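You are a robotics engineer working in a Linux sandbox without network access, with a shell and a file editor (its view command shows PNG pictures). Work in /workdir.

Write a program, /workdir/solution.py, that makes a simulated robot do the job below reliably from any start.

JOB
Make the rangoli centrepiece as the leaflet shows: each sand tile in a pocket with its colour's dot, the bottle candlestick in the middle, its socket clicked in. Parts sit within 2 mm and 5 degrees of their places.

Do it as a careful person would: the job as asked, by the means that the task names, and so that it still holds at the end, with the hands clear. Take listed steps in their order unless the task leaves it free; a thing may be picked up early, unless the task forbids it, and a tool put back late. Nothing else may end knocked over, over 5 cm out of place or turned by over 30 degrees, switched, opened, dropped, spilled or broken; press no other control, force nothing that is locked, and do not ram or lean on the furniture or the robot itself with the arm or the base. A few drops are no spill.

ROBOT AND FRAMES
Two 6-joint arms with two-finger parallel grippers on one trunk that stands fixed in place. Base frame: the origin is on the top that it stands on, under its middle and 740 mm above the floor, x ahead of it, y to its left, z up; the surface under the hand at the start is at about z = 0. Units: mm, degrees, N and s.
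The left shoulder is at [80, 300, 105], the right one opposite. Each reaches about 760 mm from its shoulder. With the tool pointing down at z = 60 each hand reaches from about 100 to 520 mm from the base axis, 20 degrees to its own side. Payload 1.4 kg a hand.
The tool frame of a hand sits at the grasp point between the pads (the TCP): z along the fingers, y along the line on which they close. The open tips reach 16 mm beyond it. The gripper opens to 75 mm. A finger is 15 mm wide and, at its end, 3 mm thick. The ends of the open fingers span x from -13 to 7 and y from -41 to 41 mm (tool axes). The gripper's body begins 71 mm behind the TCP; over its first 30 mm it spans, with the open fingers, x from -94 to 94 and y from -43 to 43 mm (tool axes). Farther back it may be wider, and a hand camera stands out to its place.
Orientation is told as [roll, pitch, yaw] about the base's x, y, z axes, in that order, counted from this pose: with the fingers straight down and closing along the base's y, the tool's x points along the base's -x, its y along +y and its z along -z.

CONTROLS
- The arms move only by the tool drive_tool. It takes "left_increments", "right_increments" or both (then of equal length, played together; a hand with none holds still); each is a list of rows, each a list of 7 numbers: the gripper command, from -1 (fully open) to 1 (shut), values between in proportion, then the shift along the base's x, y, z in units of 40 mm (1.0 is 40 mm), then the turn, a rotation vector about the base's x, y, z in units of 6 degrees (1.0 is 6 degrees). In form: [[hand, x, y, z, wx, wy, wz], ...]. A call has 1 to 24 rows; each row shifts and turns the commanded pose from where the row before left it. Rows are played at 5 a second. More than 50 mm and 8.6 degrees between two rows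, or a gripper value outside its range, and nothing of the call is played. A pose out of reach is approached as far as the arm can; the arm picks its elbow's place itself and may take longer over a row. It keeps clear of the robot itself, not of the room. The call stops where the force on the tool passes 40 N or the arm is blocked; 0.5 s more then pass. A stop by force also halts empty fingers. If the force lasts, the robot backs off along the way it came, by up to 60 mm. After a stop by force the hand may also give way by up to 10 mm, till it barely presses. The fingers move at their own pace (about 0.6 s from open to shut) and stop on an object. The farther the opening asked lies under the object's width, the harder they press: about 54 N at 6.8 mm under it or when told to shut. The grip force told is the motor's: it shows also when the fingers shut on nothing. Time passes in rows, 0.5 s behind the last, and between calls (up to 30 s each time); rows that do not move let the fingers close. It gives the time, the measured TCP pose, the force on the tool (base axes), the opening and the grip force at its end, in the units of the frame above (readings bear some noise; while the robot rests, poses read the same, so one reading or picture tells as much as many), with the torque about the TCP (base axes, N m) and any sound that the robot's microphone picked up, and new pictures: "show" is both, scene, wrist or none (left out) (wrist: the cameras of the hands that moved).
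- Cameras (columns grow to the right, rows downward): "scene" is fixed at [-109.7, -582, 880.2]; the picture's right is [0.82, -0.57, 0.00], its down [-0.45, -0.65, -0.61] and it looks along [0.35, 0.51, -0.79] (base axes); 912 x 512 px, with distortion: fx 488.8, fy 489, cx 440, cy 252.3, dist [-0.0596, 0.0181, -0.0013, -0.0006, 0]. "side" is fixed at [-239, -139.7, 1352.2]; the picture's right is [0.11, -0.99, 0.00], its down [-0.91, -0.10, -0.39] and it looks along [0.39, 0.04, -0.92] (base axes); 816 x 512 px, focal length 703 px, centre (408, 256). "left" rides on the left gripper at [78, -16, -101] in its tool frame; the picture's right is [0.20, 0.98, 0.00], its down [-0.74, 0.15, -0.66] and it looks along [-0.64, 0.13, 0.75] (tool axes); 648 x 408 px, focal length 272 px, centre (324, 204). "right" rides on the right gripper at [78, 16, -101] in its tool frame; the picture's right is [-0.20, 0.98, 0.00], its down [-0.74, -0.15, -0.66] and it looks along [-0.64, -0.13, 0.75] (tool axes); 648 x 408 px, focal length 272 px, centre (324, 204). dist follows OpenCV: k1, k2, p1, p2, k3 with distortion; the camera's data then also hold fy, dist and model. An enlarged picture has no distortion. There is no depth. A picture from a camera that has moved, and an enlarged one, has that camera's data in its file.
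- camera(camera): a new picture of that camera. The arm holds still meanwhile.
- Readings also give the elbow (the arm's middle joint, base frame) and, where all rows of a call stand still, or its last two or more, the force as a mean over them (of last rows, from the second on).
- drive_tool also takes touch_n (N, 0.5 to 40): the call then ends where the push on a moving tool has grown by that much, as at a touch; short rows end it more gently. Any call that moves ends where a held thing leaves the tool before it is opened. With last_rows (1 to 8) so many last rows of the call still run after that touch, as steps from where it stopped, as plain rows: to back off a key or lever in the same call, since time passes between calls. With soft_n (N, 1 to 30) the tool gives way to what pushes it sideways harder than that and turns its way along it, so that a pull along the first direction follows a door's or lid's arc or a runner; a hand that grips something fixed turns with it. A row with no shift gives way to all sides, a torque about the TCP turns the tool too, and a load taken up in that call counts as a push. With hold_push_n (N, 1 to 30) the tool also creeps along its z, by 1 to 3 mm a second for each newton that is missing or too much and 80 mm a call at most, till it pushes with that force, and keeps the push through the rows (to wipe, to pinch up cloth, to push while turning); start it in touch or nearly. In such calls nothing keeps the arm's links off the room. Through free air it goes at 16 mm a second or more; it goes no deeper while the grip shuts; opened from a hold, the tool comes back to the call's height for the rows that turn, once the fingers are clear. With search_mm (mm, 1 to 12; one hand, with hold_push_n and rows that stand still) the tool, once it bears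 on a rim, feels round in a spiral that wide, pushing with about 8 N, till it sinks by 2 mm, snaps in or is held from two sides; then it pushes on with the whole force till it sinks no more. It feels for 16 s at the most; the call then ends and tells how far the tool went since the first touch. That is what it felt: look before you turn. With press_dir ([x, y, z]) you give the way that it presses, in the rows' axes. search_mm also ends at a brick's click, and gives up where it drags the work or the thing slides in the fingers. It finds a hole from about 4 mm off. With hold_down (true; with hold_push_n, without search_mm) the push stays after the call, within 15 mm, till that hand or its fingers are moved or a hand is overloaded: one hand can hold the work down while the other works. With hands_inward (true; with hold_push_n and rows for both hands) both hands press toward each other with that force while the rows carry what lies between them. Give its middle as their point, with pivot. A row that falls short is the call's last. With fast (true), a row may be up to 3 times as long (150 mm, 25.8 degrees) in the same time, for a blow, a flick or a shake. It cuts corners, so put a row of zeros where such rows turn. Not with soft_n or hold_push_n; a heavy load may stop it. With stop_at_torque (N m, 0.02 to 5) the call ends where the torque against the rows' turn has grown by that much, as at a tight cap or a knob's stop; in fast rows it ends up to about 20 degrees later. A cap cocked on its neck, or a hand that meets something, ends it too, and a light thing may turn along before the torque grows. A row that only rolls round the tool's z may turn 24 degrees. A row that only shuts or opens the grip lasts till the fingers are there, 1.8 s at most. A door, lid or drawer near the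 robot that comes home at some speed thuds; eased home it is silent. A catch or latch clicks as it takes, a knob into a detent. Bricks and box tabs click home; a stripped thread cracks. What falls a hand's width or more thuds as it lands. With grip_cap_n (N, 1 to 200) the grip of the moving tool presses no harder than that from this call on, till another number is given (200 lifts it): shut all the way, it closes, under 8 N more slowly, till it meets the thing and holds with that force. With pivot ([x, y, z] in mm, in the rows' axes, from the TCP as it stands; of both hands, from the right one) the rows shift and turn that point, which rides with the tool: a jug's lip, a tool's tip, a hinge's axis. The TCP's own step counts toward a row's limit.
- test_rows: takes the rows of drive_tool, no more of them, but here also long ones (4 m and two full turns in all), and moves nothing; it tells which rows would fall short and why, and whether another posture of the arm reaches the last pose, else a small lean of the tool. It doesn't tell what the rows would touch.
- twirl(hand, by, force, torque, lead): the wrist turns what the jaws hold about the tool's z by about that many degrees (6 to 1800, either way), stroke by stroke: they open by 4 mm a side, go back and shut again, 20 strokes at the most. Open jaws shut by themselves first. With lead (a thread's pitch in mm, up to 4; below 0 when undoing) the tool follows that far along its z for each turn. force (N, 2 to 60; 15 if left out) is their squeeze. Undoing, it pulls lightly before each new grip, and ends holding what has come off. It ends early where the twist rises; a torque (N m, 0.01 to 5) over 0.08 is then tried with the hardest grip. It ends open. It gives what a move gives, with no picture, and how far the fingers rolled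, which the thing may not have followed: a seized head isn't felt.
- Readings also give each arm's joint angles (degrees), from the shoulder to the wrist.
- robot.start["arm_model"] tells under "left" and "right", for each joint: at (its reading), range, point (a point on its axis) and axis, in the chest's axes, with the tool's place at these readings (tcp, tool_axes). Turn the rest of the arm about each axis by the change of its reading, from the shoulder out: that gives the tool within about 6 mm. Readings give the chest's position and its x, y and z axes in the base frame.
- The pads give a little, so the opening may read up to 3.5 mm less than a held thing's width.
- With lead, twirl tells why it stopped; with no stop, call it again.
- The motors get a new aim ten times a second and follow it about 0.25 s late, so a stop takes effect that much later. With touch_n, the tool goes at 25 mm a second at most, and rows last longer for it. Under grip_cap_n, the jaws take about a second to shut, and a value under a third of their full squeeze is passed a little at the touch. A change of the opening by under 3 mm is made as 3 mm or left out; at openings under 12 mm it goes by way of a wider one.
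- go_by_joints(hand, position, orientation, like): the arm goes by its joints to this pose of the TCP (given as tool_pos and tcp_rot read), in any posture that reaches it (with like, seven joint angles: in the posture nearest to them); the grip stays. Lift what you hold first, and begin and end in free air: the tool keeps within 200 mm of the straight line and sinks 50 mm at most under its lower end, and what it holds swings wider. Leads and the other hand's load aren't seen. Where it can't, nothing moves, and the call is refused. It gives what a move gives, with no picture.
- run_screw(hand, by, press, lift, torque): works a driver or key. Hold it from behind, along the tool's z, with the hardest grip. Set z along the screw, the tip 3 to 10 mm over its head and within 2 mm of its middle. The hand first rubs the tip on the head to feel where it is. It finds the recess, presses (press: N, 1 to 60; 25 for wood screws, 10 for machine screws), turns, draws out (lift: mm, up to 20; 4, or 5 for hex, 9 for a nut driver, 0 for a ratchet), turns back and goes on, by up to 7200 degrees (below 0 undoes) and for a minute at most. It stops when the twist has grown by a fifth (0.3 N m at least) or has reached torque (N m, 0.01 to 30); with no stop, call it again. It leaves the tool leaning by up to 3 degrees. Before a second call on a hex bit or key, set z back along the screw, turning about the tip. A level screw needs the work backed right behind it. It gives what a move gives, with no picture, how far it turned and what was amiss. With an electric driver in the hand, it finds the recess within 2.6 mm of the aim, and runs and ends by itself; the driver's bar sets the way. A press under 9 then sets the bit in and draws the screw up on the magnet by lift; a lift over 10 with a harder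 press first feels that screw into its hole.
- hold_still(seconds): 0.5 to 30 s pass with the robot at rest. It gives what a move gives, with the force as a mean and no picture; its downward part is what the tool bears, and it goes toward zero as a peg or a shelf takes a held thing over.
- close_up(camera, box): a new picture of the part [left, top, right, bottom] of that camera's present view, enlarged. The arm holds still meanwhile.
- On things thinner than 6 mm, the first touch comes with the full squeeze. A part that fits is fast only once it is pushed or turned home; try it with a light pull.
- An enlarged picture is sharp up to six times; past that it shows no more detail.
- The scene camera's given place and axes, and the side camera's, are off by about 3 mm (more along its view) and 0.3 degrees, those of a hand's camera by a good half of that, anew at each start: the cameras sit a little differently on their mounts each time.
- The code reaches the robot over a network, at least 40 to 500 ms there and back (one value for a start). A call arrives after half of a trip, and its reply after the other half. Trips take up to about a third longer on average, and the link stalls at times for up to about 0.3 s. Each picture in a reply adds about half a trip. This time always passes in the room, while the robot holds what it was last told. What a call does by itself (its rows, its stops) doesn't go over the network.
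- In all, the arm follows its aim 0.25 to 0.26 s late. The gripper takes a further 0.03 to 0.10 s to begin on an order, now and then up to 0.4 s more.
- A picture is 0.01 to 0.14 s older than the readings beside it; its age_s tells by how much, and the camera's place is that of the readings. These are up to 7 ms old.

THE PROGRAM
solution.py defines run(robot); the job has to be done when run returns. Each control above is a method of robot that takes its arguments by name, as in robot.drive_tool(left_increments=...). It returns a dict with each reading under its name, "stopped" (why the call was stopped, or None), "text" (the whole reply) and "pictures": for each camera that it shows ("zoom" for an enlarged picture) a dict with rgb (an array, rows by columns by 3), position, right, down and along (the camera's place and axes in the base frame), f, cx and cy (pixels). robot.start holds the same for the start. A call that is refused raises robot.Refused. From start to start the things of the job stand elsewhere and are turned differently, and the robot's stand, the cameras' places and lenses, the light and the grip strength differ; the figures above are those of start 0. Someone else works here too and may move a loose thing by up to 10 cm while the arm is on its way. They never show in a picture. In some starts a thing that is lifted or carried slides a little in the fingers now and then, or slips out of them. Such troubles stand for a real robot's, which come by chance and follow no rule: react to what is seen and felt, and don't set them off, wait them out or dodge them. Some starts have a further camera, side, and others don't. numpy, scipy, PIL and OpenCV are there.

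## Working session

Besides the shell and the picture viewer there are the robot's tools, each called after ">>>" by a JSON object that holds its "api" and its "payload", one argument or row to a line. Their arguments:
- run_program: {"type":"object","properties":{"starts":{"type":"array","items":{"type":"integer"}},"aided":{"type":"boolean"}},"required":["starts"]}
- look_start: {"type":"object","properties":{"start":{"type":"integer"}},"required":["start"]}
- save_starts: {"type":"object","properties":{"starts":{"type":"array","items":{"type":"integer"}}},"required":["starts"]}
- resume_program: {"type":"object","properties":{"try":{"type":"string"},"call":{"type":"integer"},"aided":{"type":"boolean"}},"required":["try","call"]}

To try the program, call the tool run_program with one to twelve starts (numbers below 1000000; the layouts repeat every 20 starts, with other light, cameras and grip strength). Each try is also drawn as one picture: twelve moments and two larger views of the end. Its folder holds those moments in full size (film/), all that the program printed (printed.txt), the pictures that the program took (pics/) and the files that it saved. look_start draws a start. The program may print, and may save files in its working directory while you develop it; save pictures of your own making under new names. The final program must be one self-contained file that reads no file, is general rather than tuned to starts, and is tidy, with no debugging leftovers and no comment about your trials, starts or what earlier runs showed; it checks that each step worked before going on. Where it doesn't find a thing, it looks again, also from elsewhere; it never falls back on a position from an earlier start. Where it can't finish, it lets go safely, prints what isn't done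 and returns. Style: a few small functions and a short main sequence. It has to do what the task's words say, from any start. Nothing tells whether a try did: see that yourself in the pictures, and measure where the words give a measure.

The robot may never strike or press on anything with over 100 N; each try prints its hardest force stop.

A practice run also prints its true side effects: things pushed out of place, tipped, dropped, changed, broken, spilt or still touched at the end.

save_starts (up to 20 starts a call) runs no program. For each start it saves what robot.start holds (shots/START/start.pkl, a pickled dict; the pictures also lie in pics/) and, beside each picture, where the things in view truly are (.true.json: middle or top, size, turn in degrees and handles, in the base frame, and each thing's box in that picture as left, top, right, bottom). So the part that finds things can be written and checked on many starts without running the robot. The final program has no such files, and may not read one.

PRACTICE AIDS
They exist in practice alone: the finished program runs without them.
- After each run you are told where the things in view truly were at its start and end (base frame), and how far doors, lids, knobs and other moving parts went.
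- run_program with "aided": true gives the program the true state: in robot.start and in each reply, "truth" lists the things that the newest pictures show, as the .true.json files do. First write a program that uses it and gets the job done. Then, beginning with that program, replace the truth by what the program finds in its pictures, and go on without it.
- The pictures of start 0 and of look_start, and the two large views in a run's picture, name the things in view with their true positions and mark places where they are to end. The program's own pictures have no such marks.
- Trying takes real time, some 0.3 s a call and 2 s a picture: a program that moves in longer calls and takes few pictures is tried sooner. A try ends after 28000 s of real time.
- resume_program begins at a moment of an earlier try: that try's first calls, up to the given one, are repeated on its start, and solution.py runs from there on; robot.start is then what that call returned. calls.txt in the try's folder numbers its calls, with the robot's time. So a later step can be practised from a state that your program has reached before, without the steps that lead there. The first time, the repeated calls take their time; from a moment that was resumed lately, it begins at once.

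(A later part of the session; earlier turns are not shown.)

```bash
cd /workdir; ls; ls dev; wc -l dev/p*.py; cat dev/p7_job.py
```

```text
dev
k0.py
mont.py
pics
runs
shots
solution.py
start0
summ.py
v
__pycache__
build.py
c1.py
c2.py
cal005.pkl
cal005b.pkl
cal9_4.pkl
cases.pkl
cases.py
ed.py
ends.py
exp1.py
fail_6.pkl
final.py
guard.pkl
guard2.pkl
hard_017_start12_324.pkl
hard_017_start12_437.pkl
hard_017_start14_376.pkl
hard_017_start14_413.pkl
hard_017_start4_434.pkl
hard_017_start5_365.pkl
held.py
heldviews.pkl
io_.py
kin.py
lean.py
m1.py
m2.py
m3.py
m4.py
m5.py
m6.py
m7.py
m8.py
main.py
mc.py
mc_a.txt
mc_b.txt
misses.py
mk.py
off.py
old019
old026
old_p6_slide.txt
old_p7.txt
old_p7_slide.txt
opt_survey.py
p1_geom.py
p2_vis.py
p3_parts.py
p4_find.py
p5_arm.py
p6_plan.py
p7_job.py
p9_dev.py
parts2.pkl
press.py
press_rows.pkl
r_a.pkl
r_b.pkl
r_new.pkl
r_old.pkl
refine.py
rel.pkl
res0.py
resume.py
seatlist.pkl
seats.py
show.py
sim.py
surv.pkl
surv2.pkl
t1.py
t10.py
t11.py
t12.py
t13.py
t14.py
t15.py
t16.py
t17.py
t18.py
t19.py
t2.py
t20.py
t21.py
t22.py
t23.py
t24.py
t25.py
t26.py
t27.py
t28.py
t29.py
t3.py
t30.py
t31.py
t32.py
t33.py
t34.py
t35.py
t36.py
t37.py
t38.py
t39.py
t4.py
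t40.py
t41.py
t42.py
t43.py
t44.py
t45.py
t46.py
t47.py
t5.py
t50.py
t51.py
t52.py
t53.py
t54.py
t55.py
t56.py
t57.py
t58.py
t58.txt
t59.py
t6.py
t60.py
t61.py
t62.py
t63.py
t7.py
t8.py
t9.py
views.pkl
vis.py
wrapper.py
wrapper_redo.py
  139 dev/p1_geom.py
  164 dev/p2_vis.py
  187 dev/p3_parts.py
  223 dev/p4_find.py
  162 dev/p5_arm.py
   67 dev/p6_plan.py
  542 dev/p7_job.py
   29 dev/p9_dev.py
   14 dev/press.py
 1527 total


# ---------------------------------------------------------------- the bench: what is known, and looking for it

# Swing, shoulder, elbow, wrist turn and roll of the right arm for a first look over the table.
SURVEY = [(-45, -15, 60, -20, 90), (-10, -30, 90, -20, 90), (25, -15, 60, -20, 90), (60, -10, 60, -20, 90),
          (50, -20, 100, 0, 0), (60, -5, 70, 20, -90), (25, -35, 90, 20, -90), (-10, -5, 70, 20, -90),
          (-45, -30, 90, 20, -90), (-20, -25, 100, 0, 0)]
# Each part of the candlestick: its foot's height over the slate's top, and how far it slides down to get there.
STACK = {"bottle": (-6, 6), "ring": (102, 42), "socket": (132, 12), "dish": (148, 22), "candle": (150, 20)}
# How far a part's pose may be off what is known of it: when it rests, was set in, is held, or has slid in the hold.
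RESTING, SET_IN = [3, 3, 1.5, 0.4, 0.4, 4], [1.5, 1.5, 2, 3, 3, 2]
HELD, SLID = [1.2, 0.8, 1.2, 1.2, 2, 2], [5, 1, 4, 1.5, 6, 3]
STEPS = ["petal", "diamond", *STACK]
CANDLESTICK = Shape(CIRCLE, PROFILES["bottle"][:-2] + [(r, z + 138, colour) for r, z, colour in PROFILES["socket"][4:]])
SLATE = prism(circle(0, 0, SLATE_RADIUS), SLATE_TOP)


class Bench:
    """The arms, the slate with its places, the furniture and the parts."""

    def __init__(self, arms):
        self.arms = arms
        self.slate, self.places, self.parts, self.doubts, self.tall = None, [], [], [], []
        self.fixed = np.maximum(165, np.minimum(2.1 * (MAP_POINTS[..., 0] - 465), 300))

    def solids(self, without=()):
        """The parts, the slate and the taller furniture."""
        return ([(SHAPES[part.kind], part.T) for part in self.parts if not any(part is other for other in without)]
                + ([] if self.slate is None else [(SLATE, self.slate @ pose(z=-SLATE_TOP))]) + self.tall)

    def heights(self, without=()):
        return np.maximum(self.fixed, height_map(self.solids(without)))

    def rim(self, z=0, radius=SLATE_RADIUS):
        return apply(self.slate, np.insert(circle(0, 0, radius), 2, z, axis=1))

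    def room_at(self, T, part=None):
        """The room for a hand that takes or sets a part at T; high up on the candlestick, that is not in its way."""
        return Room(self.heights([part] + [p for p in self.parts if p.place and p.kind in STACK and T[2, 3] > 60]))

    def floor(self, point):
        """The height of what a part would stand on there; None off the work area."""
        if norm(point[:2] - self.slate[:2, 3]) < SLATE_RADIUS:
            return SLATE_TOP
        height = np.median(self.fixed[cells(circle(*point[:2], 12))])
        return min(height, TRAY_FLOOR) if height < 20 and self.table[cells(point)] else None

    def wary_room(self):
        """The room with allowance for the tall parts that may stand anywhere."""
        lost = [SHAPES[kind].height + 15 for kind in ("bottle", "candle") if self.missing(kind) > 0]
        return Room(np.maximum(self.heights(), max(lost, default=0)))

    def travel(self, arm, goal, room=None):
        """Take one arm to these motor angles, with the other one out of the way."""
        room = room or Room(self.heights())
        for other in self.arms:
            if other is not arm and np.abs(other.q - other.rest).max() > 5:
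                other.swing(route(other, other.rest, room))
        arm.swing(route(arm, goal, room))

    def aim_at(self, target, arm=None):
        """Bring an arm, by default the nearer one, to where its camera sees the target; gives the arm."""
        arm, room = arm or min(self.arms, key=lambda arm: norm(target - arm_base(arm.hand))), self.wary_room()
        self.travel(arm, viewpoint(arm, target, room), room)
        return arm

    def survey(self):
        room = self.wary_room()
        for arm in self.arms:
            side = SIDE[arm.hand]
            for swing, shoulder, elbow, turn, roll in SURVEY:
                self.travel(arm, np.array([side * swing, shoulder, elbow, 84, side * turn, side * roll]), room)
                yield arm.look()

    def explore(self):
        """Calibrate on the slate, first from high up and then from nearer, and map the table."""
        for arm in self.arms:
            arm.errors = ERROR_MEAN.copy()
        views, sightings, known = list(self.survey()), [], 0
        for arm in self.arms:
            arm.cast = arm.gain = colour_cast([view for view in views if view.arm is arm])
        for wanted in (4, 5):
            for arm in self.arms:
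                for _ in range(wanted):
                    sightings += self.sight_slate(views[known:])
                    known = len(views)
                    if self.slate is None:
                        raise Trouble("the slate was not found")
                    views.append(self.aim_at(self.slate[:3, 3], arm).look(self.rim()))
            self.slate = calibrate(self.arms, sightings, self.slate)
            for view in views:
                view.update()
            self.map_table(views)
            self.places = self.read_places([view for view, _ in sightings])
            self.take_stock(views)
            log('slate', F(between(np.eye(4), self.slate)))
        log('parts', [(p.kind, F(p.T[:3, 3], 0), round(heading(p.T)), round(float(p.score), 2)) for p in self.parts])
        return self

    def map_table(self, views):
        """Note the furniture and the table's extent; walls may stand along its edges."""
        self.green, self.parts = ever_seen(views, "green"), []
        solids, table = furniture(self.green, views), convex(cv2.erode(self.green, np.ones((15, 15)))) > 0
        self.tall = [solid for solid in solids if solid[0].height > 20]
        self.fixed = np.maximum(height_map(solids), leaflet_heights(views, self.green | (height_map(solids) > 0)))
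        self.table = table & (MAP_POINTS[..., 0] > 60) & (MAP_POINTS[..., 0] < 680)
        x, y, _ = MAP_POINTS[table].T
        for arm in self.arms:
            arm.walls = max(x.max(), 680), min(y.min(), -650), max(y.max(), 650)

    def sight_slate(self, views):
        sightings = []
        for view in views:
            S = see_slate([view], self.slate)
            if S is not None:
                self.slate = pose(*S[:2, 3], SLATE_TOP, rz=heading(S)) if self.slate is None else self.slate
                sightings.append((view, inv(view.T) @ S))
        return sightings

    def read_places(self, views):
        """The pockets, each for the colour that its dot shows, and the places of the candlestick's parts."""
        places = []
        for form, colours, first, radius, dot in [("petal", ("yellow", "red"), 0, 70, 74),
                                                  ("diamond", ("white", "blue"), 30, 95, 95)]:
            turns = range(first, 360, 60)
            dots = apply(self.slate, [(dot * cos(turn), dot * sin(turn), -POCKET_DEPTH) for turn in turns])
            votes = [sum(sample(view.mask(colour), view.pixels(dots)).astype(int) for view in views)
                     for colour in colours]
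            places += [SimpleNamespace(kind=f"{colours[k]} {form}", T=pose(rz=turn) @ pose(radius, 0, -POCKET_DEPTH),
                                       slide=POCKET_DEPTH) for turn, k in zip(turns, np.argmax(votes, 0))]
        return places + [SimpleNamespace(kind=kind, T=pose(z=z), slide=slide) for kind, (z, slide) in STACK.items()]

    def missing(self, kind):
        return sum(place.kind == kind for place in self.places) - sum(part.kind == kind for part in self.parts)

    def open_places(self):
        return [place for place in self.places if not any(part.place is place for part in self.parts)]

    def follow_slate(self, S):
        """Take note if the slate, seen at S, has been moved with all that is on it; tells whether it has."""
        if S is None or norm(between(self.slate, S)[[0, 1, 5]] * [1, 1, 2]) < 8 + abs(S[2, 3] - SLATE_TOP):
            return False
        log('SLATE MOVED', F(between(self.slate, S)))
        self.slate = pose(*S[:2, 3], SLATE_TOP, rz=heading(S))
        for part in self.parts:
            part.T = self.slate @ part.place.T if part.place else part.T
        return True

    def is_gone(self, part, views):
        """Whether the pictures that should show the part show neither its colours nor its edges."""
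        others = self.solids([part])
        shares = {view: colour_share(view, part.kind, part.T, others) for view in views}
        views = [view for view in views if shares[view] is not None and view.scale(part.T[:3, 3]) > 1]
        return bool(views) and max(shares[view] for view in views) < 0.15 and fit_edges(
            views, SHAPES[part.kind], part.T, RESTING, 6, others)[1] < 0.5

    def take_stock(self, views):
        """Forget the parts that are gone and add those that are newly seen; tells whether anything has changed."""
        before = self.stock()
        self.follow_slate(see_slate(views[-1:], self.slate))
        for part in [part for part in self.parts if self.is_gone(part, views)]:
            log('gone', part.kind, F(part.T[:3, 3], 0))
            if part.place:
                part.place = None
            else:
                self.forget(part)
        for kind, colours in KEYS:
            sights = [sight for view in views * (self.missing(kind) > 0)
                      for sight in sightings_of(view, kind, colours, self.floor)]
            for sight in sorted(sights, key=lambda sight: -sight.score):
                if self.missing(kind) > 0 and not self.explained(sight):
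                    sight.score = confirm(sight, views, self.tall) * sight.score ** (0.25 * (kind != 'bottle'))
                    (self.parts if sight.score > 0.68 else self.doubts).append(sight)
        return before != self.stock()

    def stock(self):
        return [id(self.slate)] + [(id(part), id(part.place)) for part in self.parts]

    def explained(self, sight):
        return any(explains(part, sight) for part in self.parts)

    def forget(self, part):
        """Strike a part off, and note where to look for it first."""
        self.parts = [other for other in self.parts if other is not part]
        self.doubts += [SimpleNamespace(kind=part.kind, T=pose(*RNG.normal(size=2) * off) @ part.T, score=2 - off / 100)
                        for off in (0, 30, 60)]

    def search(self):
        """Look round till no part is missing: where one may be, then where the table was hidden, then all over."""
        unseen = (self.green == 0) & (self.heights() == 0) & self.table & (MAP_POINTS[..., 0] < 620)
        for attempt in range(30):
            lost = [kind for kind in SHAPES if self.missing(kind) > 0]
            self.doubts = sorted((doubt for doubt in self.doubts if doubt.kind in lost), key=lambda doubt: doubt.score)
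            if not lost:
                return
            if attempt in (12, 24):
                self.take_stock(list(self.survey()))
                continue
            if self.doubts and self.doubts[-1].score > RNG.uniform(0.3, 0.7):
                target = self.doubts.pop().T[:3, 3]
            else:
                target = MAP_POINTS.reshape(-1, 3)[cv2.blur(np.float32(unseen), (15, 15)).argmax()]
            log('search', lost, F(target, 0))
            unseen &= norm(MAP_POINTS - target, axis=2) > 70
            with suppress(Trouble):
                self.take_stock([self.aim_at(np.r_[target[:2], 15]).look()])
        raise Trouble("not found: " + ", ".join(lost))

    def free_spots(self):
        """Level places on the table or a tray with room for any part."""
        heights, reach = self.heights(), disc(41)
        level = (cv2.dilate(heights, reach) == cv2.erode(heights, reach)) & (
            (heights == TRAY_FLOOR) | (cv2.erode(self.green, reach) > 0))
        return np.c_[MAP_POINTS[level][:, :2], heights[level]][::23]

    def lift(self, part):
        """How far a part has to rise to be clear of what it stands in or on."""
        return LIFT + (STACK[part.kind][1] if part.kind in STACK and part.T[2, 3] > 60 else 0)

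    def plan(self, wanted):
        """The best move toward filling one of these places; what lies loose on the slate, or in the way, goes first."""
        def near(parts, T, radius):
            return [[part] for part in parts if norm((part.T - T)[:2, 3]) < radius]

        loose, kinds = [part for part in self.parts if part.place is None], {place.kind for place in wanted}
        due, later = ([part for part in loose if (part.kind in kinds) == now] for now in (True, False))
        later.sort(key=lambda part: norm((part.T - due[0].T)[:2, 3]))
        for parts in near(loose, self.slate, SLATE_RADIUS) + [due] + near(later, due[0].T, 110):
            if options := self.options(parts, parts[0].kind in kinds):
                return min(options, key=lambda move: move.price + RNG.uniform(0, 0.5))
        raise Trouble(f"no arm can bring the {due[0].kind} to its place")

    def options(self, parts, due):
        """Moves of one of these parts: home if they are due, and to a free spot if that is barred or awkward."""
        places = [place for place in self.open_places() if any(place.kind == part.kind for part in parts)]
        room = self.room_at(self.slate @ places[0].T, parts[0] if len(parts) == 1 else None)
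        sets = [(arm, place, holds(arm, place.kind, self.slate @ place.T, room, place.slide + LIFT))
                for place, arm in product(places, self.arms)]
        rooms = [self.room_at(part.T, part) for part in parts]
        for among in (None, range(len(GRASPS[form_of(parts[0].kind)]))):
            takes = [(arm, part, holds(arm, part.kind, part.T, room, self.lift(part), among))
                     for part, room in zip(parts, rooms) for arm in self.arms]
            if any(price < 14 for _, _, take in takes for price, _ in take.values()):
                break
        pairs = [(take, put) for take, put in product(takes, sets)
                 if take[2] and put[2] and take[1].kind == put[1].kind]
        direct = [move for (arm, part, take), (other, place, put) in pairs if due and arm is other
                  for move in moves(arm, part, take, place, put)]
        return direct if any(move.price < 17 for move in direct) else direct + self.detours(pairs)

    def detours(self, pairs):
        """Moves to a free spot from which one arm or the other can bring the part home."""
        room, spots, options = Room(self.heights()), self.free_spots(), []
        for _ in range(1500 * bool(pairs)):
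            (arm, part, take), (other, place, put) = pairs[RNG.integers(len(pairs))]
            ways = norm(spots - part.T[:3, 3], axis=1) + norm(spots - (self.slate @ place.T)[:3, 3], axis=1)
            pick = min(RNG.integers(len(spots), size=8), key=lambda k: ways[k])
            T = pose(*spots[pick], rz=RNG.uniform(0, 360))
            first = moves(arm, part, take, None, holds(arm, part.kind, T, room, LIFT, take))
            then = first and moves(other, part, holds(other, part.kind, T, room, LIFT, put), place, put)
            if then:
                options.append(min(first, key=lambda move: move.price))
                options[-1].price += min(move.price for move in then) + ways[pick] / 100
            if len(options) > 25:
                break
        return options


# ---------------------------------------------------------------- moving a part

def measure_part(bench, arm, part, wide):
    """Find the part's pose anew from a wide picture and an enlarged one; strike it off if they do not show it."""
    others, shape = bench.solids([part]), SHAPES[part.kind]
    T, share = fit_edges([wide], shape, part.T, RESTING, 7, others)
    if share > 0.35:
        T, share = fit_edges([arm.look(corners_of(part.kind, T))], shape, T, [1.5, 1.5, 1.5, 0.4, 0.4, 2], 3, others)
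    log(' at', F(between(part.T, T)), round(share, 2))
    if share < 0.48:
        bench.forget(part)
        raise Trouble(f"the {part.kind} is not where it was")
    part.T = T


def check_seat(bench, arm, part, place):
    """Count the part as placed if it is seen to sit right; the slate in the same picture serves as the mark."""
    wide, others = arm.look(), bench.solids([part])
    S = see_slate([wide], bench.slate)
    goal = (bench.slate if S is None else S) @ place.T
    T, share = fit_edges([arm.look(corners_of(part.kind, goal))], SHAPES[part.kind], goal, SET_IN, 5, others)
    log(' seat', F(between(goal, T)), round(share, 2), S is not None)
    clicked = part.kind == "socket" and "snap" in arm.heard
    if clicked or share < 0.55 and part.kind in STACK and (colour_share(wide, part.kind, goal, others) or 0) > 0.5:
        T = goal
    elif share < 0.55:
        bench.forget(part)
        raise Trouble(f"the {part.kind} is not seen in its place")
    part.T, rise = T, (corners_of(part.kind, T) - corners_of(part.kind, goal))[:, 2]
    if np.abs(rise).max() > 3.5 or norm((T - goal)[:2, 3]) > 3 or tilt(inv(goal) @ T) > 4:
        raise Trouble(f"the {part.kind} does not sit right")
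    part.place, part.T = place, bench.slate @ place.T


def measure_load(arm):
    """Find anew how the part sits in the fingers; between the pads it can slide down, and turn about their line."""
    part, shape = arm.load, SHAPES[arm.load.kind]
    view = arm.look(corners_of(part.kind, arm.tool @ part.held))
    view.T, view.tool = inv(view.tool) @ view.T, np.eye(4)
    T, share = fit_edges([view], shape, part.held, HELD, 6)
    for slide in np.arange(0, min(shape.height / 2, 25), 4) if share < 0.6 else ():
        slid = fit_edges([view], shape, part.held @ pose(z=-slide), SLID, 10)[0]
        slid, found = fit_edges([view], shape, slid, HELD, 3)
        T, share = (slid, found - 0.15) if found - 0.15 > share else (T, share)
    log(' held', F(between(part.held, T)), round(share, 2))
    if share < 0.45:
        raise Trouble(f"the {part.kind} cannot be made out in the fingers")
    part.held = T


def measure_slate(bench, arm):
    """The slate's pose as this camera has it now; once the bottle stands on it, that serves as the mark."""
    S = see_slate([arm.look()], bench.slate)
    log(' slate', S is not None and F(between(bench.slate, S)))
    if bench.follow_slate(S):
        raise Trouble("the slate has been moved")
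    stack = {part.kind: part for part in bench.parts if part.place and part.kind in STACK}
    if arm.load.kind in STACK and stack:
        T = (bench.slate if S is None else S) @ stack["bottle"].place.T
        view = arm.look(apply(T @ pose(z=55), prism(circle(0, 0, 27), 115).skin))
        others = bench.solids([stack["bottle"], stack.get("socket")])
        others.append((SHAPES[arm.load.kind], arm.tool @ arm.load.held))
        shape = CANDLESTICK if "socket" in stack else SHAPES["bottle"]
        B, share = fit_edges([view], shape, T, [3, 3, 2, 0.7, 0.7, 0.1], 5, others)
        log(' bottle', F(between(T, B)), round(share, 2))
        S = B @ inv(stack["bottle"].place.T) if share > 0.5 else None
    if S is None:
        raise Trouble(f"the place for the {arm.load.kind} cannot be made out")
    return S


def let_go(arm, width):
    arm.grip(width + 14)
    arm.load = None
    arm.shift(np.r_[arm.tool[:3, :3] @ STANDOFF[:3, 3], 0, 0, 0])


def approach(bench, move):
    """Bring the hand before the part and measure it: from there, or first from elsewhere if it is hidden from there."""
    arm, part, before = move.arm, move.part, move.grasp.T @ STANDOFF
    arm.opening, part.T = move.grasp.opening, move.start
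    eye = apply(part.T @ before, arm.mount[:3, 3])
    screened = hidden(corners_of(part.kind, part.T), eye, triangles_of(bench.tall)).mean() > 0.3
    if screened:
        bench.aim_at(apply(part.T, [0, 0, SHAPES[part.kind].height + 3]), arm)
    else:
        bench.travel(arm, arm.angles(part.T @ before))
    wide = arm.look()
    if bench.take_stock([wide]):
        raise Trouble("something has been moved")
    measure_part(bench, arm, part, wide)
    barred = price_of(arm, move.grasp, part.T, bench.room_at(part.T, part), pose()) == np.inf
    if barred and norm(between(move.start, part.T)) > 3:
        raise Trouble(f"the {part.kind} needs another grasp")
    if screened:
        bench.travel(arm, arm.angles(part.T @ before))


def pick_up(bench, move):
    """Grip the part and lift it."""
    arm, part, way = move.arm, move.part, move.grasp
    with suppress(Trouble):
        arm.settle(part.T @ way.T @ pose(z=-14), 1.5)
        arm.settle(part.T @ way.T, 0.8)
        log(' grasp', F(between(part.T @ way.T, arm.tool)))
        arm.grip(0)
    bench.forget(part)
    log(' width', arm.width)
    if not (way.width - 5 if way.exact else 17) < arm.width < way.width + (1 if way.exact else 3):
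        let_go(arm, max(way.width, arm.width - 10))
        raise Trouble(f"the fingers missed the {part.kind}")
    arm.load, part.held, part.index = part, inv(arm.tool) @ part.T, move.index
    arm.shift([0, 0, bench.lift(part), 0, 0, 0], 6)
    if part.kind in STACK:
        with suppress(Trouble):
            measure_load(arm)
        arm.shift([0, 0, max(0, part.T[2, 3] + bench.lift(part) - (arm.tool @ part.held)[2, 3]), 0, 0, 0], 6)


def press_home(arm, goal):
    """Lower the held part until it bears; tells whether it is home. The arm's flex hides part of a gap."""
    def home():
        log(' down', F(arm.off(goal)), arm.force)
        return arm.off(goal)[2] + max(arm.force[2] / 7, 1.9) < 3.2

    log(' over', F(arm.off(goal)))
    with suppress(Trouble):
        arm.shift([0, 0, -arm.off(goal)[2] - 4, 0, 0, 0], 3)
        if not home():
            arm.shift(np.r_[-0.7 * arm.off(goal)[:2], -2.5, 0, 0, 0])
    return home()


def slide_home(arm, goal):
    """Lower the held part along the candlestick, in short steps that keep it on the axis; tells whether it is home.

    The bottle tips easily, so only the socket is pressed, till it snaps in, and the ring lightly, which centres it.
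    """
    off, lag, snaps, arm.heard = arm.off(goal), 0, arm.load.kind == "socket", ""
    log(' over', F(off))
    with suppress(Trouble):
        while "snap" not in arm.heard and off[2] > {"socket": -9, "ring": -0.5}.get(arm.load.kind, 2):
            if norm(off[:2]) > 5 or lag > (20 if snaps and off[2] < 7 else 4.5):
                break
            step = np.clip(off[2] - 1, 2, 5)
            arm.shift(np.r_[-0.6 * off[:2], -step, 0, 0, 0], 3)
            lag, off = lag + step + arm.off(goal)[2] - off[2], arm.off(goal)
            log(' step', F(off), arm.force, round(lag, 1), arm.heard)
    return "snap" in arm.heard if snaps else off[2] < 5


def set_in(bench, move):
    """Bring the held part over its place, line it up and press it home."""
    arm, part = move.arm, move.part
    above = pose(z=move.place.slide + LIFT) @ move.goal
    bench.travel(arm, arm.angles(above @ inv(part.held)))
    for _ in range(4):
        measure_load(arm)
        goal = measure_slate(bench, arm) @ inv(bench.slate) @ move.goal
        arm.settle(pose(z=move.place.slide + 8) @ goal @ inv(part.held), 1.5)
        arm.settle(pose(z=move.place.slide + 3) @ goal @ inv(part.held), 0.6)
        if slide_home(arm, goal) if goal[2, 3] > 60 else press_home(arm, goal):
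            return release(bench, arm, goal, move.place)
        arm.shift([0, 0, move.place.slide + 8, 0, 0, 0])
        arm.settle(above @ inv(part.held), 2)
    raise Trouble(f"the {part.kind} does not go into its place")


def set_aside(bench, arm, goal):
    """Stand the held part on a free spot."""
    bench.travel(arm, arm.angles(pose(z=LIFT) @ goal @ inv(arm.load.held)))
    with suppress(Trouble):
        measure_load(arm)
    arm.settle(pose(z=6) @ goal @ inv(arm.load.held), 1.5)
    press_home(arm, goal)
    release(bench, arm, goal, None)


def release(bench, arm, goal, place):
    """Ease any push, let go and look how the part stands."""
    part = arm.load
    if arm.force[2] > 4:
        arm.shift([0, 0, 2, 0, 0, 0])
    let_go(arm, arm.width + 1)
    part.T, bench.doubts = goal, []
    bench.parts.append(part)
    if place:
        check_seat(bench, arm, part, place)
    else:
        measure_part(bench, arm, part, arm.look())


def carry_out(bench, move):
    """Make a move; till a part is home, the poses tried count against trying them again."""
    arm, part = move.arm, move.part
    log('MOVE', part.kind, arm.hand, F(move.start[:3, 3], 0), '->', 'home' if move.place else 'aside' if move.grasp.exact else 'rough', F(move.goal[:3, 3], 0), round(move.price, 1), move.index, F(arm.angles(move.start @ move.grasp.T), 0), F(arm.angles(move.goal @ move.grasp.T), 0))
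    dump(bench)
    move.arm.tried += [move.start @ move.grasp.T, move.goal @ move.grasp.T]
    approach(bench, move)
    pick_up(bench, move)
    if move.place:
        set_in(bench, move)
        move.arm.tried = []
    else:
        set_aside(bench, move.arm, move.goal)


def free_hand(bench, arm):
    """After trouble: note a part that has slipped out, or stand the held one on the nearest free spot."""
    part = arm.load
    arm.grip(0)
    if arm.width < 12:
        part.T, arm.load, bench.doubts = arm.tool @ part.held, None, []
        log('SLIPPED', part.kind, F(part.T[:3, 3], 0), arm.heard)
        return bench.forget(part)
    room = Room(bench.heights())
    for spot in sorted(bench.free_spots(), key=lambda spot: norm(spot - arm.tool[:3, 3])):
        for _, goal in holds(arm, part.kind, pose(*spot, rz=RNG.uniform(0, 360)), room, LIFT, [part.index]).values():
            return set_aside(bench, arm, goal)
    let_go(arm, arm.width)


# ---------------------------------------------------------------- the job

MOST_STEPS, MOST_REPEATS = 70, 6


def look_again(bench):
    """Check from another side each part that lies at an open place of its kind."""
    for part, place in product(bench.parts, bench.open_places()):
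        if part.place is None and part.kind == place.kind and norm((part.T - bench.slate @ place.T)[:2, 3]) < 8:
            with suppress(Trouble):
                check_seat(bench, bench.aim_at(middle_of(part)), part, place)


def next_step(bench):
    """Do the next thing that the leaflet asks for; tells whether all is done."""
    for arm in bench.arms:
        if arm.load:
            free_hand(bench, arm)
    bench.search()
    look_again(bench)
    for step in STEPS:
        if places := [place for place in bench.open_places() if place.kind.endswith(step)]:
            bench.search()
            carry_out(bench, bench.plan(places))
            return False
    bench.take_stock([bench.aim_at(point).look(bench.rim()) for point in bench.rim(20, 80)[::12]])
    return not bench.open_places()


def run(robot):
    arms, bench, done, troubles = [Arm(robot, hand) for hand in SIDE], None, False, Counter()
    for arm in arms:
        arm.swing([np.r_[arm.q[0], -15, arm.q[2:]], arm.rest])
    for _ in range(MOST_STEPS):
        try:
            bench = bench or Bench(arms).explore()
            dump(bench)
            done = next_step(bench)
        except Exception as trouble:
            log('TROUBLE', trouble, '' if isinstance(trouble, Trouble) else __import__('traceback').format_exc())
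            print("Trouble:", trouble)
            troubles[str(trouble)] += 1
        if done or max(troubles.values(), default=0) > MOST_REPEATS:
            break
    if not done:
        print("Not done:", ", ".join(place.kind for place in bench.open_places()) if bench else "all of it")
    for arm in arms if bench else ():
        with suppress(Trouble):
            if arm.load:
                free_hand(bench, arm)
            bench.travel(arm, arm.rest)
```

```bash
cd /workdir; cat dev/p5_arm.py dev/p6_plan.py; ls runs/029_start2010/pics; cat runs/029_start2010/notes.txt | head -50
```

```text
# ---------------------------------------------------------------- driving an arm

class Arm:
    """One arm with its gripper and camera. Poses given to it are true ones; its readings are off by its errors."""

    def __init__(self, robot, hand):
        self.robot, self.hand, self.errors = robot, hand, ERROR_MEAN.copy()
        self.cast = self.gain = np.ones(3)
        self.opening, self.play, self.q, self.load, self.heard = 75, 0, None, None, ""
        self.note(robot.start)
        self.mount = inv(self.reading) @ camera_pose(robot.start["pictures"][hand])
        self.rest = np.array([-45 * SIDE[hand], -55, 115, 80, 0, 0])
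        self.neighbour = balls(hand, self.rest) * [1, -1, 1, 1]
        self.walls, self.tried = (680, -650, 650), []

    def note(self, reply):
        roll, pitch, yaw = reply[self.hand + "_tcp_rot"]
        self.reading = pose(*reply[self.hand + "_tool_pos"], rz=yaw) @ pose(ry=pitch) @ pose(rx=roll) @ FINGERS_DOWN
        before, self.q = self.q, joints(self.hand, self.reading)
        if before is not None:
            self.play = np.clip(self.play - (self.q[0] - before[0]) / self.errors[21], -1, 1)
        self.force, self.width = reply[self.hand + "_force"], reply[self.hand + "_width"]
        self.heard += reply.get("heard", "")

    def tool_at(self, q):
        return true_tool(self.hand, self.errors, q, self.play)

    @property
    def tool(self):
        return self.tool_at(self.q)

    def off(self, goal):
        """How far the held part is from a pose."""
        return between(goal, self.tool @ self.load.held)

    def angles(self, T, rounds=3):
        """Motor angles that bring the tool to T."""
        q = joints(self.hand, T)
        for _ in range(rounds if leeway(q) > -8 else 0):
            q = joints(self.hand, links(self.hand, q)[2] @ inv(self.tool_at(q)) @ T)
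        return q

    def body(self):
        """Points of the hand and of what it holds, in the tool's axes."""
        if self.load is None:
            return hand_points(self.hand, round(self.opening))
        return np.vstack([hand_points(self.hand, round(self.width)), corners_of(self.load.kind, self.load.held)])

    def crowding(self, q, room, body):
        """As the room's, at these angles; the walls, the resting other arm and this arm's own links count too."""
        own, (far, right, left) = balls(self.hand, q), self.walls
        x, y, _, radius = own[8:].T
        clearance = min(gap(own[-2:], own[:8]) - 8, gap(own[8:], self.neighbour) - 20,
                        (np.min([far - x, y - right, left - y], 0) - radius).min())
        hits, price = room.crowding(apply(self.tool_at(q), body))
        return hits + max(0, -clearance), price

    def drive(self, aims, rest=2):
        """Pass through these motor poses."""
        steps = [between(a, b) / [40, 40, 40, 6, 6, 6] for a, b in zip([self.reading] + aims, aims)]
        rows = [[1 - self.opening / 37.5, *map(float, step)] for step in steps + [np.zeros(6)] * rest]
        for first in range(0, len(rows), 24):
            reply = self.robot.drive_tool(**{self.hand + "_increments": rows[first:first + 24]})
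            self.note(reply)
            if reply["stopped"]:
                raise Trouble(f"the {self.hand} arm was stopped: {reply['stopped']}")

    def shift(self, step, pace=12):
        count = int(max(norm(step[:3]) / pace, norm(step[3:]) / 4)) + 1
        self.drive([moved(self.reading, np.array(step) * (k + 1) / count) for k in range(count)])

    def way_to(self, T):
        return between(self.reading, links(self.hand, self.angles(T))[2])

    def settle(self, T, within=1.0):
        """Go straight to T and take up what the soft joints leave over."""
        for attempt in range(6):
            step = self.way_to(T)
            if max(norm(step[:3]), norm(step[3:])) < within:
                return
            if attempt > 1 and norm(step[:3]) > 5:
                raise Trouble(f"the {self.hand} arm does not get to its place")
            self.shift(step * (1 if attempt == 0 or norm(step[:3]) > 3 else 0.7))

    def swing(self, corners):
        """Go by the joints through these motor angles."""
        legs = [waypoints(self.hand, a, b, 28, 7.5) for a, b in zip([self.q] + corners, corners)]
        self.drive([links(self.hand, q)[2] for leg in legs for q in leg], rest=5)

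    def grip(self, opening):
        self.opening = min(opening, 75)
        self.drive([])

    def look(self, points=None):
        """A picture, enlarged round the points if any are given."""
        if points is None:
            return View(self, self.robot.camera(camera=self.hand)["pictures"][self.hand])
        lens = self.robot.start["pictures"][self.hand]
        size = np.array(lens["rgb"].shape[1::-1])
        P = apply(inv(self.tool @ self.mount @ pose(*self.errors[15:21])), points)
        pixels = np.clip(P[:, :2] / np.maximum(P[:, 2:], 1) * lens["f"] + [lens["cx"], lens["cy"]], 0, size)
        half = size / 2 * np.clip(((np.ptp(pixels, axis=0) + 24) / size).max(), 0.2, 0.95)
        middle = np.clip((pixels.min(0) + pixels.max(0)) / 2, half, size - half)
        box = np.r_[middle - half, middle + half].tolist()
        return View(self, self.robot.close_up(camera=self.hand, box=box)["pictures"]["zoom"])


def waypoints(hand, a, b, mm, degrees):
    """Joint angles from a to b, at most so far apart at the tool."""
    probes = [links(hand, q)[2] for q in np.linspace(a, b, 8)]
    steps = np.array([between(A, B) for A, B in zip(probes, probes[1:])]) * 7
    count = int(max(norm(steps[:, :3], axis=1).max() / mm, norm(steps[:, 3:], axis=1).max() / degrees)) + 1
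    return np.linspace(a, b, count + 1)[1:]


def route(arm, goal, room):
    """Motor angles to pass on a short, clear way to the goal; the shoulder lifts the hand over what stands between."""
    body = arm.body()
    allowed = max(arm.crowding(q, room, body)[0] for q in (arm.q, goal))

    @cache
    def price(a, b):
        steps = waypoints(arm.hand, a, b, 10, 4)
        hits, near = np.transpose([arm.crowding(q, room, body) for q in steps])
        return len(steps) + 5 * near.sum() + 1000 * hits.sum() if hits.max() <= allowed else np.inf

    def exits(q, fold, scatter):
        folded = np.r_[q[0], (q + fold * (arm.rest - q))[1:]]
        ways = [folded - [0, lift, 0, 0, 0, 0] + RNG.normal(size=6) * scatter for lift in (0, 3, 6, 10, 16, 24, 34)]
        return [tuple(np.clip(way, JOINT_LOW + 1, JOINT_HIGH - 1)) for way in ways]

    best, least = None, np.inf
    for fold, scatter in [(0, 0), (0.3, 0), (0.7, 0)] + [(0, 15)] * 12:
        for way in product([tuple(arm.q)], exits(arm.q, fold, scatter), exits(goal, fold, scatter), [tuple(goal)]):
            cost = price(*way[:2]) + price(*way[2:])
            if cost + len(waypoints(arm.hand, *way[1:3], 10, 4)) < least and cost + price(*way[1:3]) < least:
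                best, least = way, cost + price(*way[1:3])
        if least < (3000 if scatter or fold > 0.5 else 1000):
            break
    if best is None:
        raise Trouble(f"there is no clear way for the {arm.hand} arm")
    return [np.array(q) for q in dict.fromkeys(best)][1:]


def viewpoint(arm, target, room):
    """Motor angles of some clear pose whose camera sees round the target, from near and from above if it can."""
    around = np.insert(circle(*target[:2], 12)[::4], 2, target[2], axis=1)

    def screened(eyes):
        return room.crowding(np.linspace(around, eyes, 60).reshape(-1, 3))[0]

    for far in np.linspace(0, 1, 8000) ** 0.7:
        sight = pose(*target, *RNG.normal(size=2) * (10 + 30 * far)) @ pose(rz=RNG.uniform(0, 360)) @ FINGERS_DOWN
        aside = pose(rx=-RNG.uniform(12, 25), ry=RNG.normal() * 12)
        camera = sight @ pose(z=-RNG.uniform(190, 260 + 500 * far)) @ aside
        q = joints(arm.hand, camera @ inv(arm.mount))
        if (leeway(q) > 4 and arm.crowding(q, room, arm.body()) == (0, 0)
                and screened(camera[:3, 3]) <= screened(around + [0, 0, camera[2, 3] - target[2]]) + 30 * far ** 2):
            return q
    raise Trouble(f"the {arm.hand} camera cannot be brought to see there")


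# ---------------------------------------------------------------- choosing how to move a part

STANDOFF, LIFT = pose(z=-35), 18


def grasps(width, height, depth=11.5, turns=(0,), centre=0, along=(0,), price=0, exact=True):
    """Tool poses in the part's axes; the pads meet the part at this height, so far beyond the TCP."""
    return [SimpleNamespace(width=width, opening=min(width + 14, 75), price=price + abs(pitch) / 20, exact=exact,
                            T=pose(centre, rz=turn) @ pose(x, 0, height + 3 * abs(sin(pitch)), ry=-pitch)
                            @ FINGERS_DOWN @ pose(-1, 0, -depth))
            for turn, x, pitch in product(turns, along, (-28, -20, -10, 0, 10, 20, 28, 35, 45))]


def rough_grasps(outline, centre, turns):
    """Grasps from any side, under which a tile turns in the fingers; they serve to fetch one out of a tight spot."""
    widths = [2 * np.abs((np.array(outline) - [centre, 0]) @ [-sin(turn), cos(turn)]).max() for turn in turns]
    return [way for turn, width in zip(turns, widths)
            for way in grasps(width, 13, turns=(turn,), centre=centre, along=(-3, 3), price=10, exact=False)]


GRASPS = {
    "petal": grasps(30, 13, turns=(0, 180), centre=6) + grasps(30, 17.5, turns=(0, 180), centre=6, price=8)
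    + grasps(55.6, 13, turns=(90, -90), price=8) + rough_grasps(PETAL, 3, range(0, 360, 8)),
    "diamond": grasps(24, 13, price=0.5) + grasps(20.6, 13, turns=(31, -31)) + grasps(39.6, 13, turns=(90,), price=4)
    + grasps(20.6, 13, turns=(31, -31), along=(-7, 7), price=4)
    + grasps(20.6, 17.5, turns=(31, -31), along=(-7, 0, 7), price=9) + rough_grasps(DIAMOND, 0, range(0, 180, 6)),
    "ring": grasps(46, 7.5) + grasps(46, 11.5, price=9), "dish": grasps(56, 7.5) + grasps(56, 11.5, price=9),
    "bottle": grasps(27, 134, 4), "socket": grasps(26, 28, 10), "candle": grasps(20, 55, 7)}
# The turns about its upright axis under which a part looks the same.
ALIKE = {"petal": [0], "diamond": [0, 180], **{kind: range(0, 360, 15) for kind in PROFILES}}


def form_of(kind):
    return kind.split()[-1]


def price_of(arm, way, T, room, then):
    """How awkward a grasp is at a part's pose T, on the way there and after the shift that follows; inf if barred."""
    tool = T @ way.T
    if leeway(joints(arm.hand, tool)) < -2:
        return np.inf
    price = way.price + 10 * sum(norm(between(tool, tried)) < 12 for tried in arm.tried)
    body = grasp_points(arm.hand, round(way.opening), round(way.width))
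    for P in (tool, tool @ STANDOFF, then @ tool):
        q = arm.angles(P, 1)
        hits, near = arm.crowding(q, room, body) if leeway(q) > 2 else (1, 0)
        if hits > 0:
            return np.inf
        price += near / 4 + 2 / leeway(q) + abs(q[5]) / 600
    return price


def holds(arm, kind, T, room, rise, among=None):
    """For each grasp that works on a part at T and above it: its least price, and the part's pose turned to suit."""
    ways, turned = GRASPS[form_of(kind)], [T @ pose(rz=turn) for turn in ALIKE[form_of(kind)]]
    best = {k: min(((price_of(arm, ways[k], U, room, pose(z=rise)), U) for U in turned), key=lambda hold: hold[0])
            for k in among or [k for k, way in enumerate(ways) if way.exact]}
    return {k: hold for k, hold in best.items() if hold[0] < np.inf}


def moves(arm, part, takes, place, sets):
    """The ways to bring a part to a place with one grasp."""
    return [SimpleNamespace(price=takes[k][0] + sets[k][0], arm=arm, part=part, place=place, start=takes[k][1],
                            goal=sets[k][1], index=k, grasp=GRASPS[form_of(part.kind)][k])
            for k in takes.keys() & sets.keys()]
436_left.json
436_left.png
437_zoom.json
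437_zoom.png
439_left.json
439_left.png
440_zoom.json
440_zoom.png
442_left.json
442_left.png
443_zoom.json
443_zoom.png
445_left.json
445_left.png
446_zoom.json
446_zoom.png
448_left.json
448_left.png
449_zoom.json
449_zoom.png
450_zoom.json
450_zoom.png
[15] cpu 1.419069119
```

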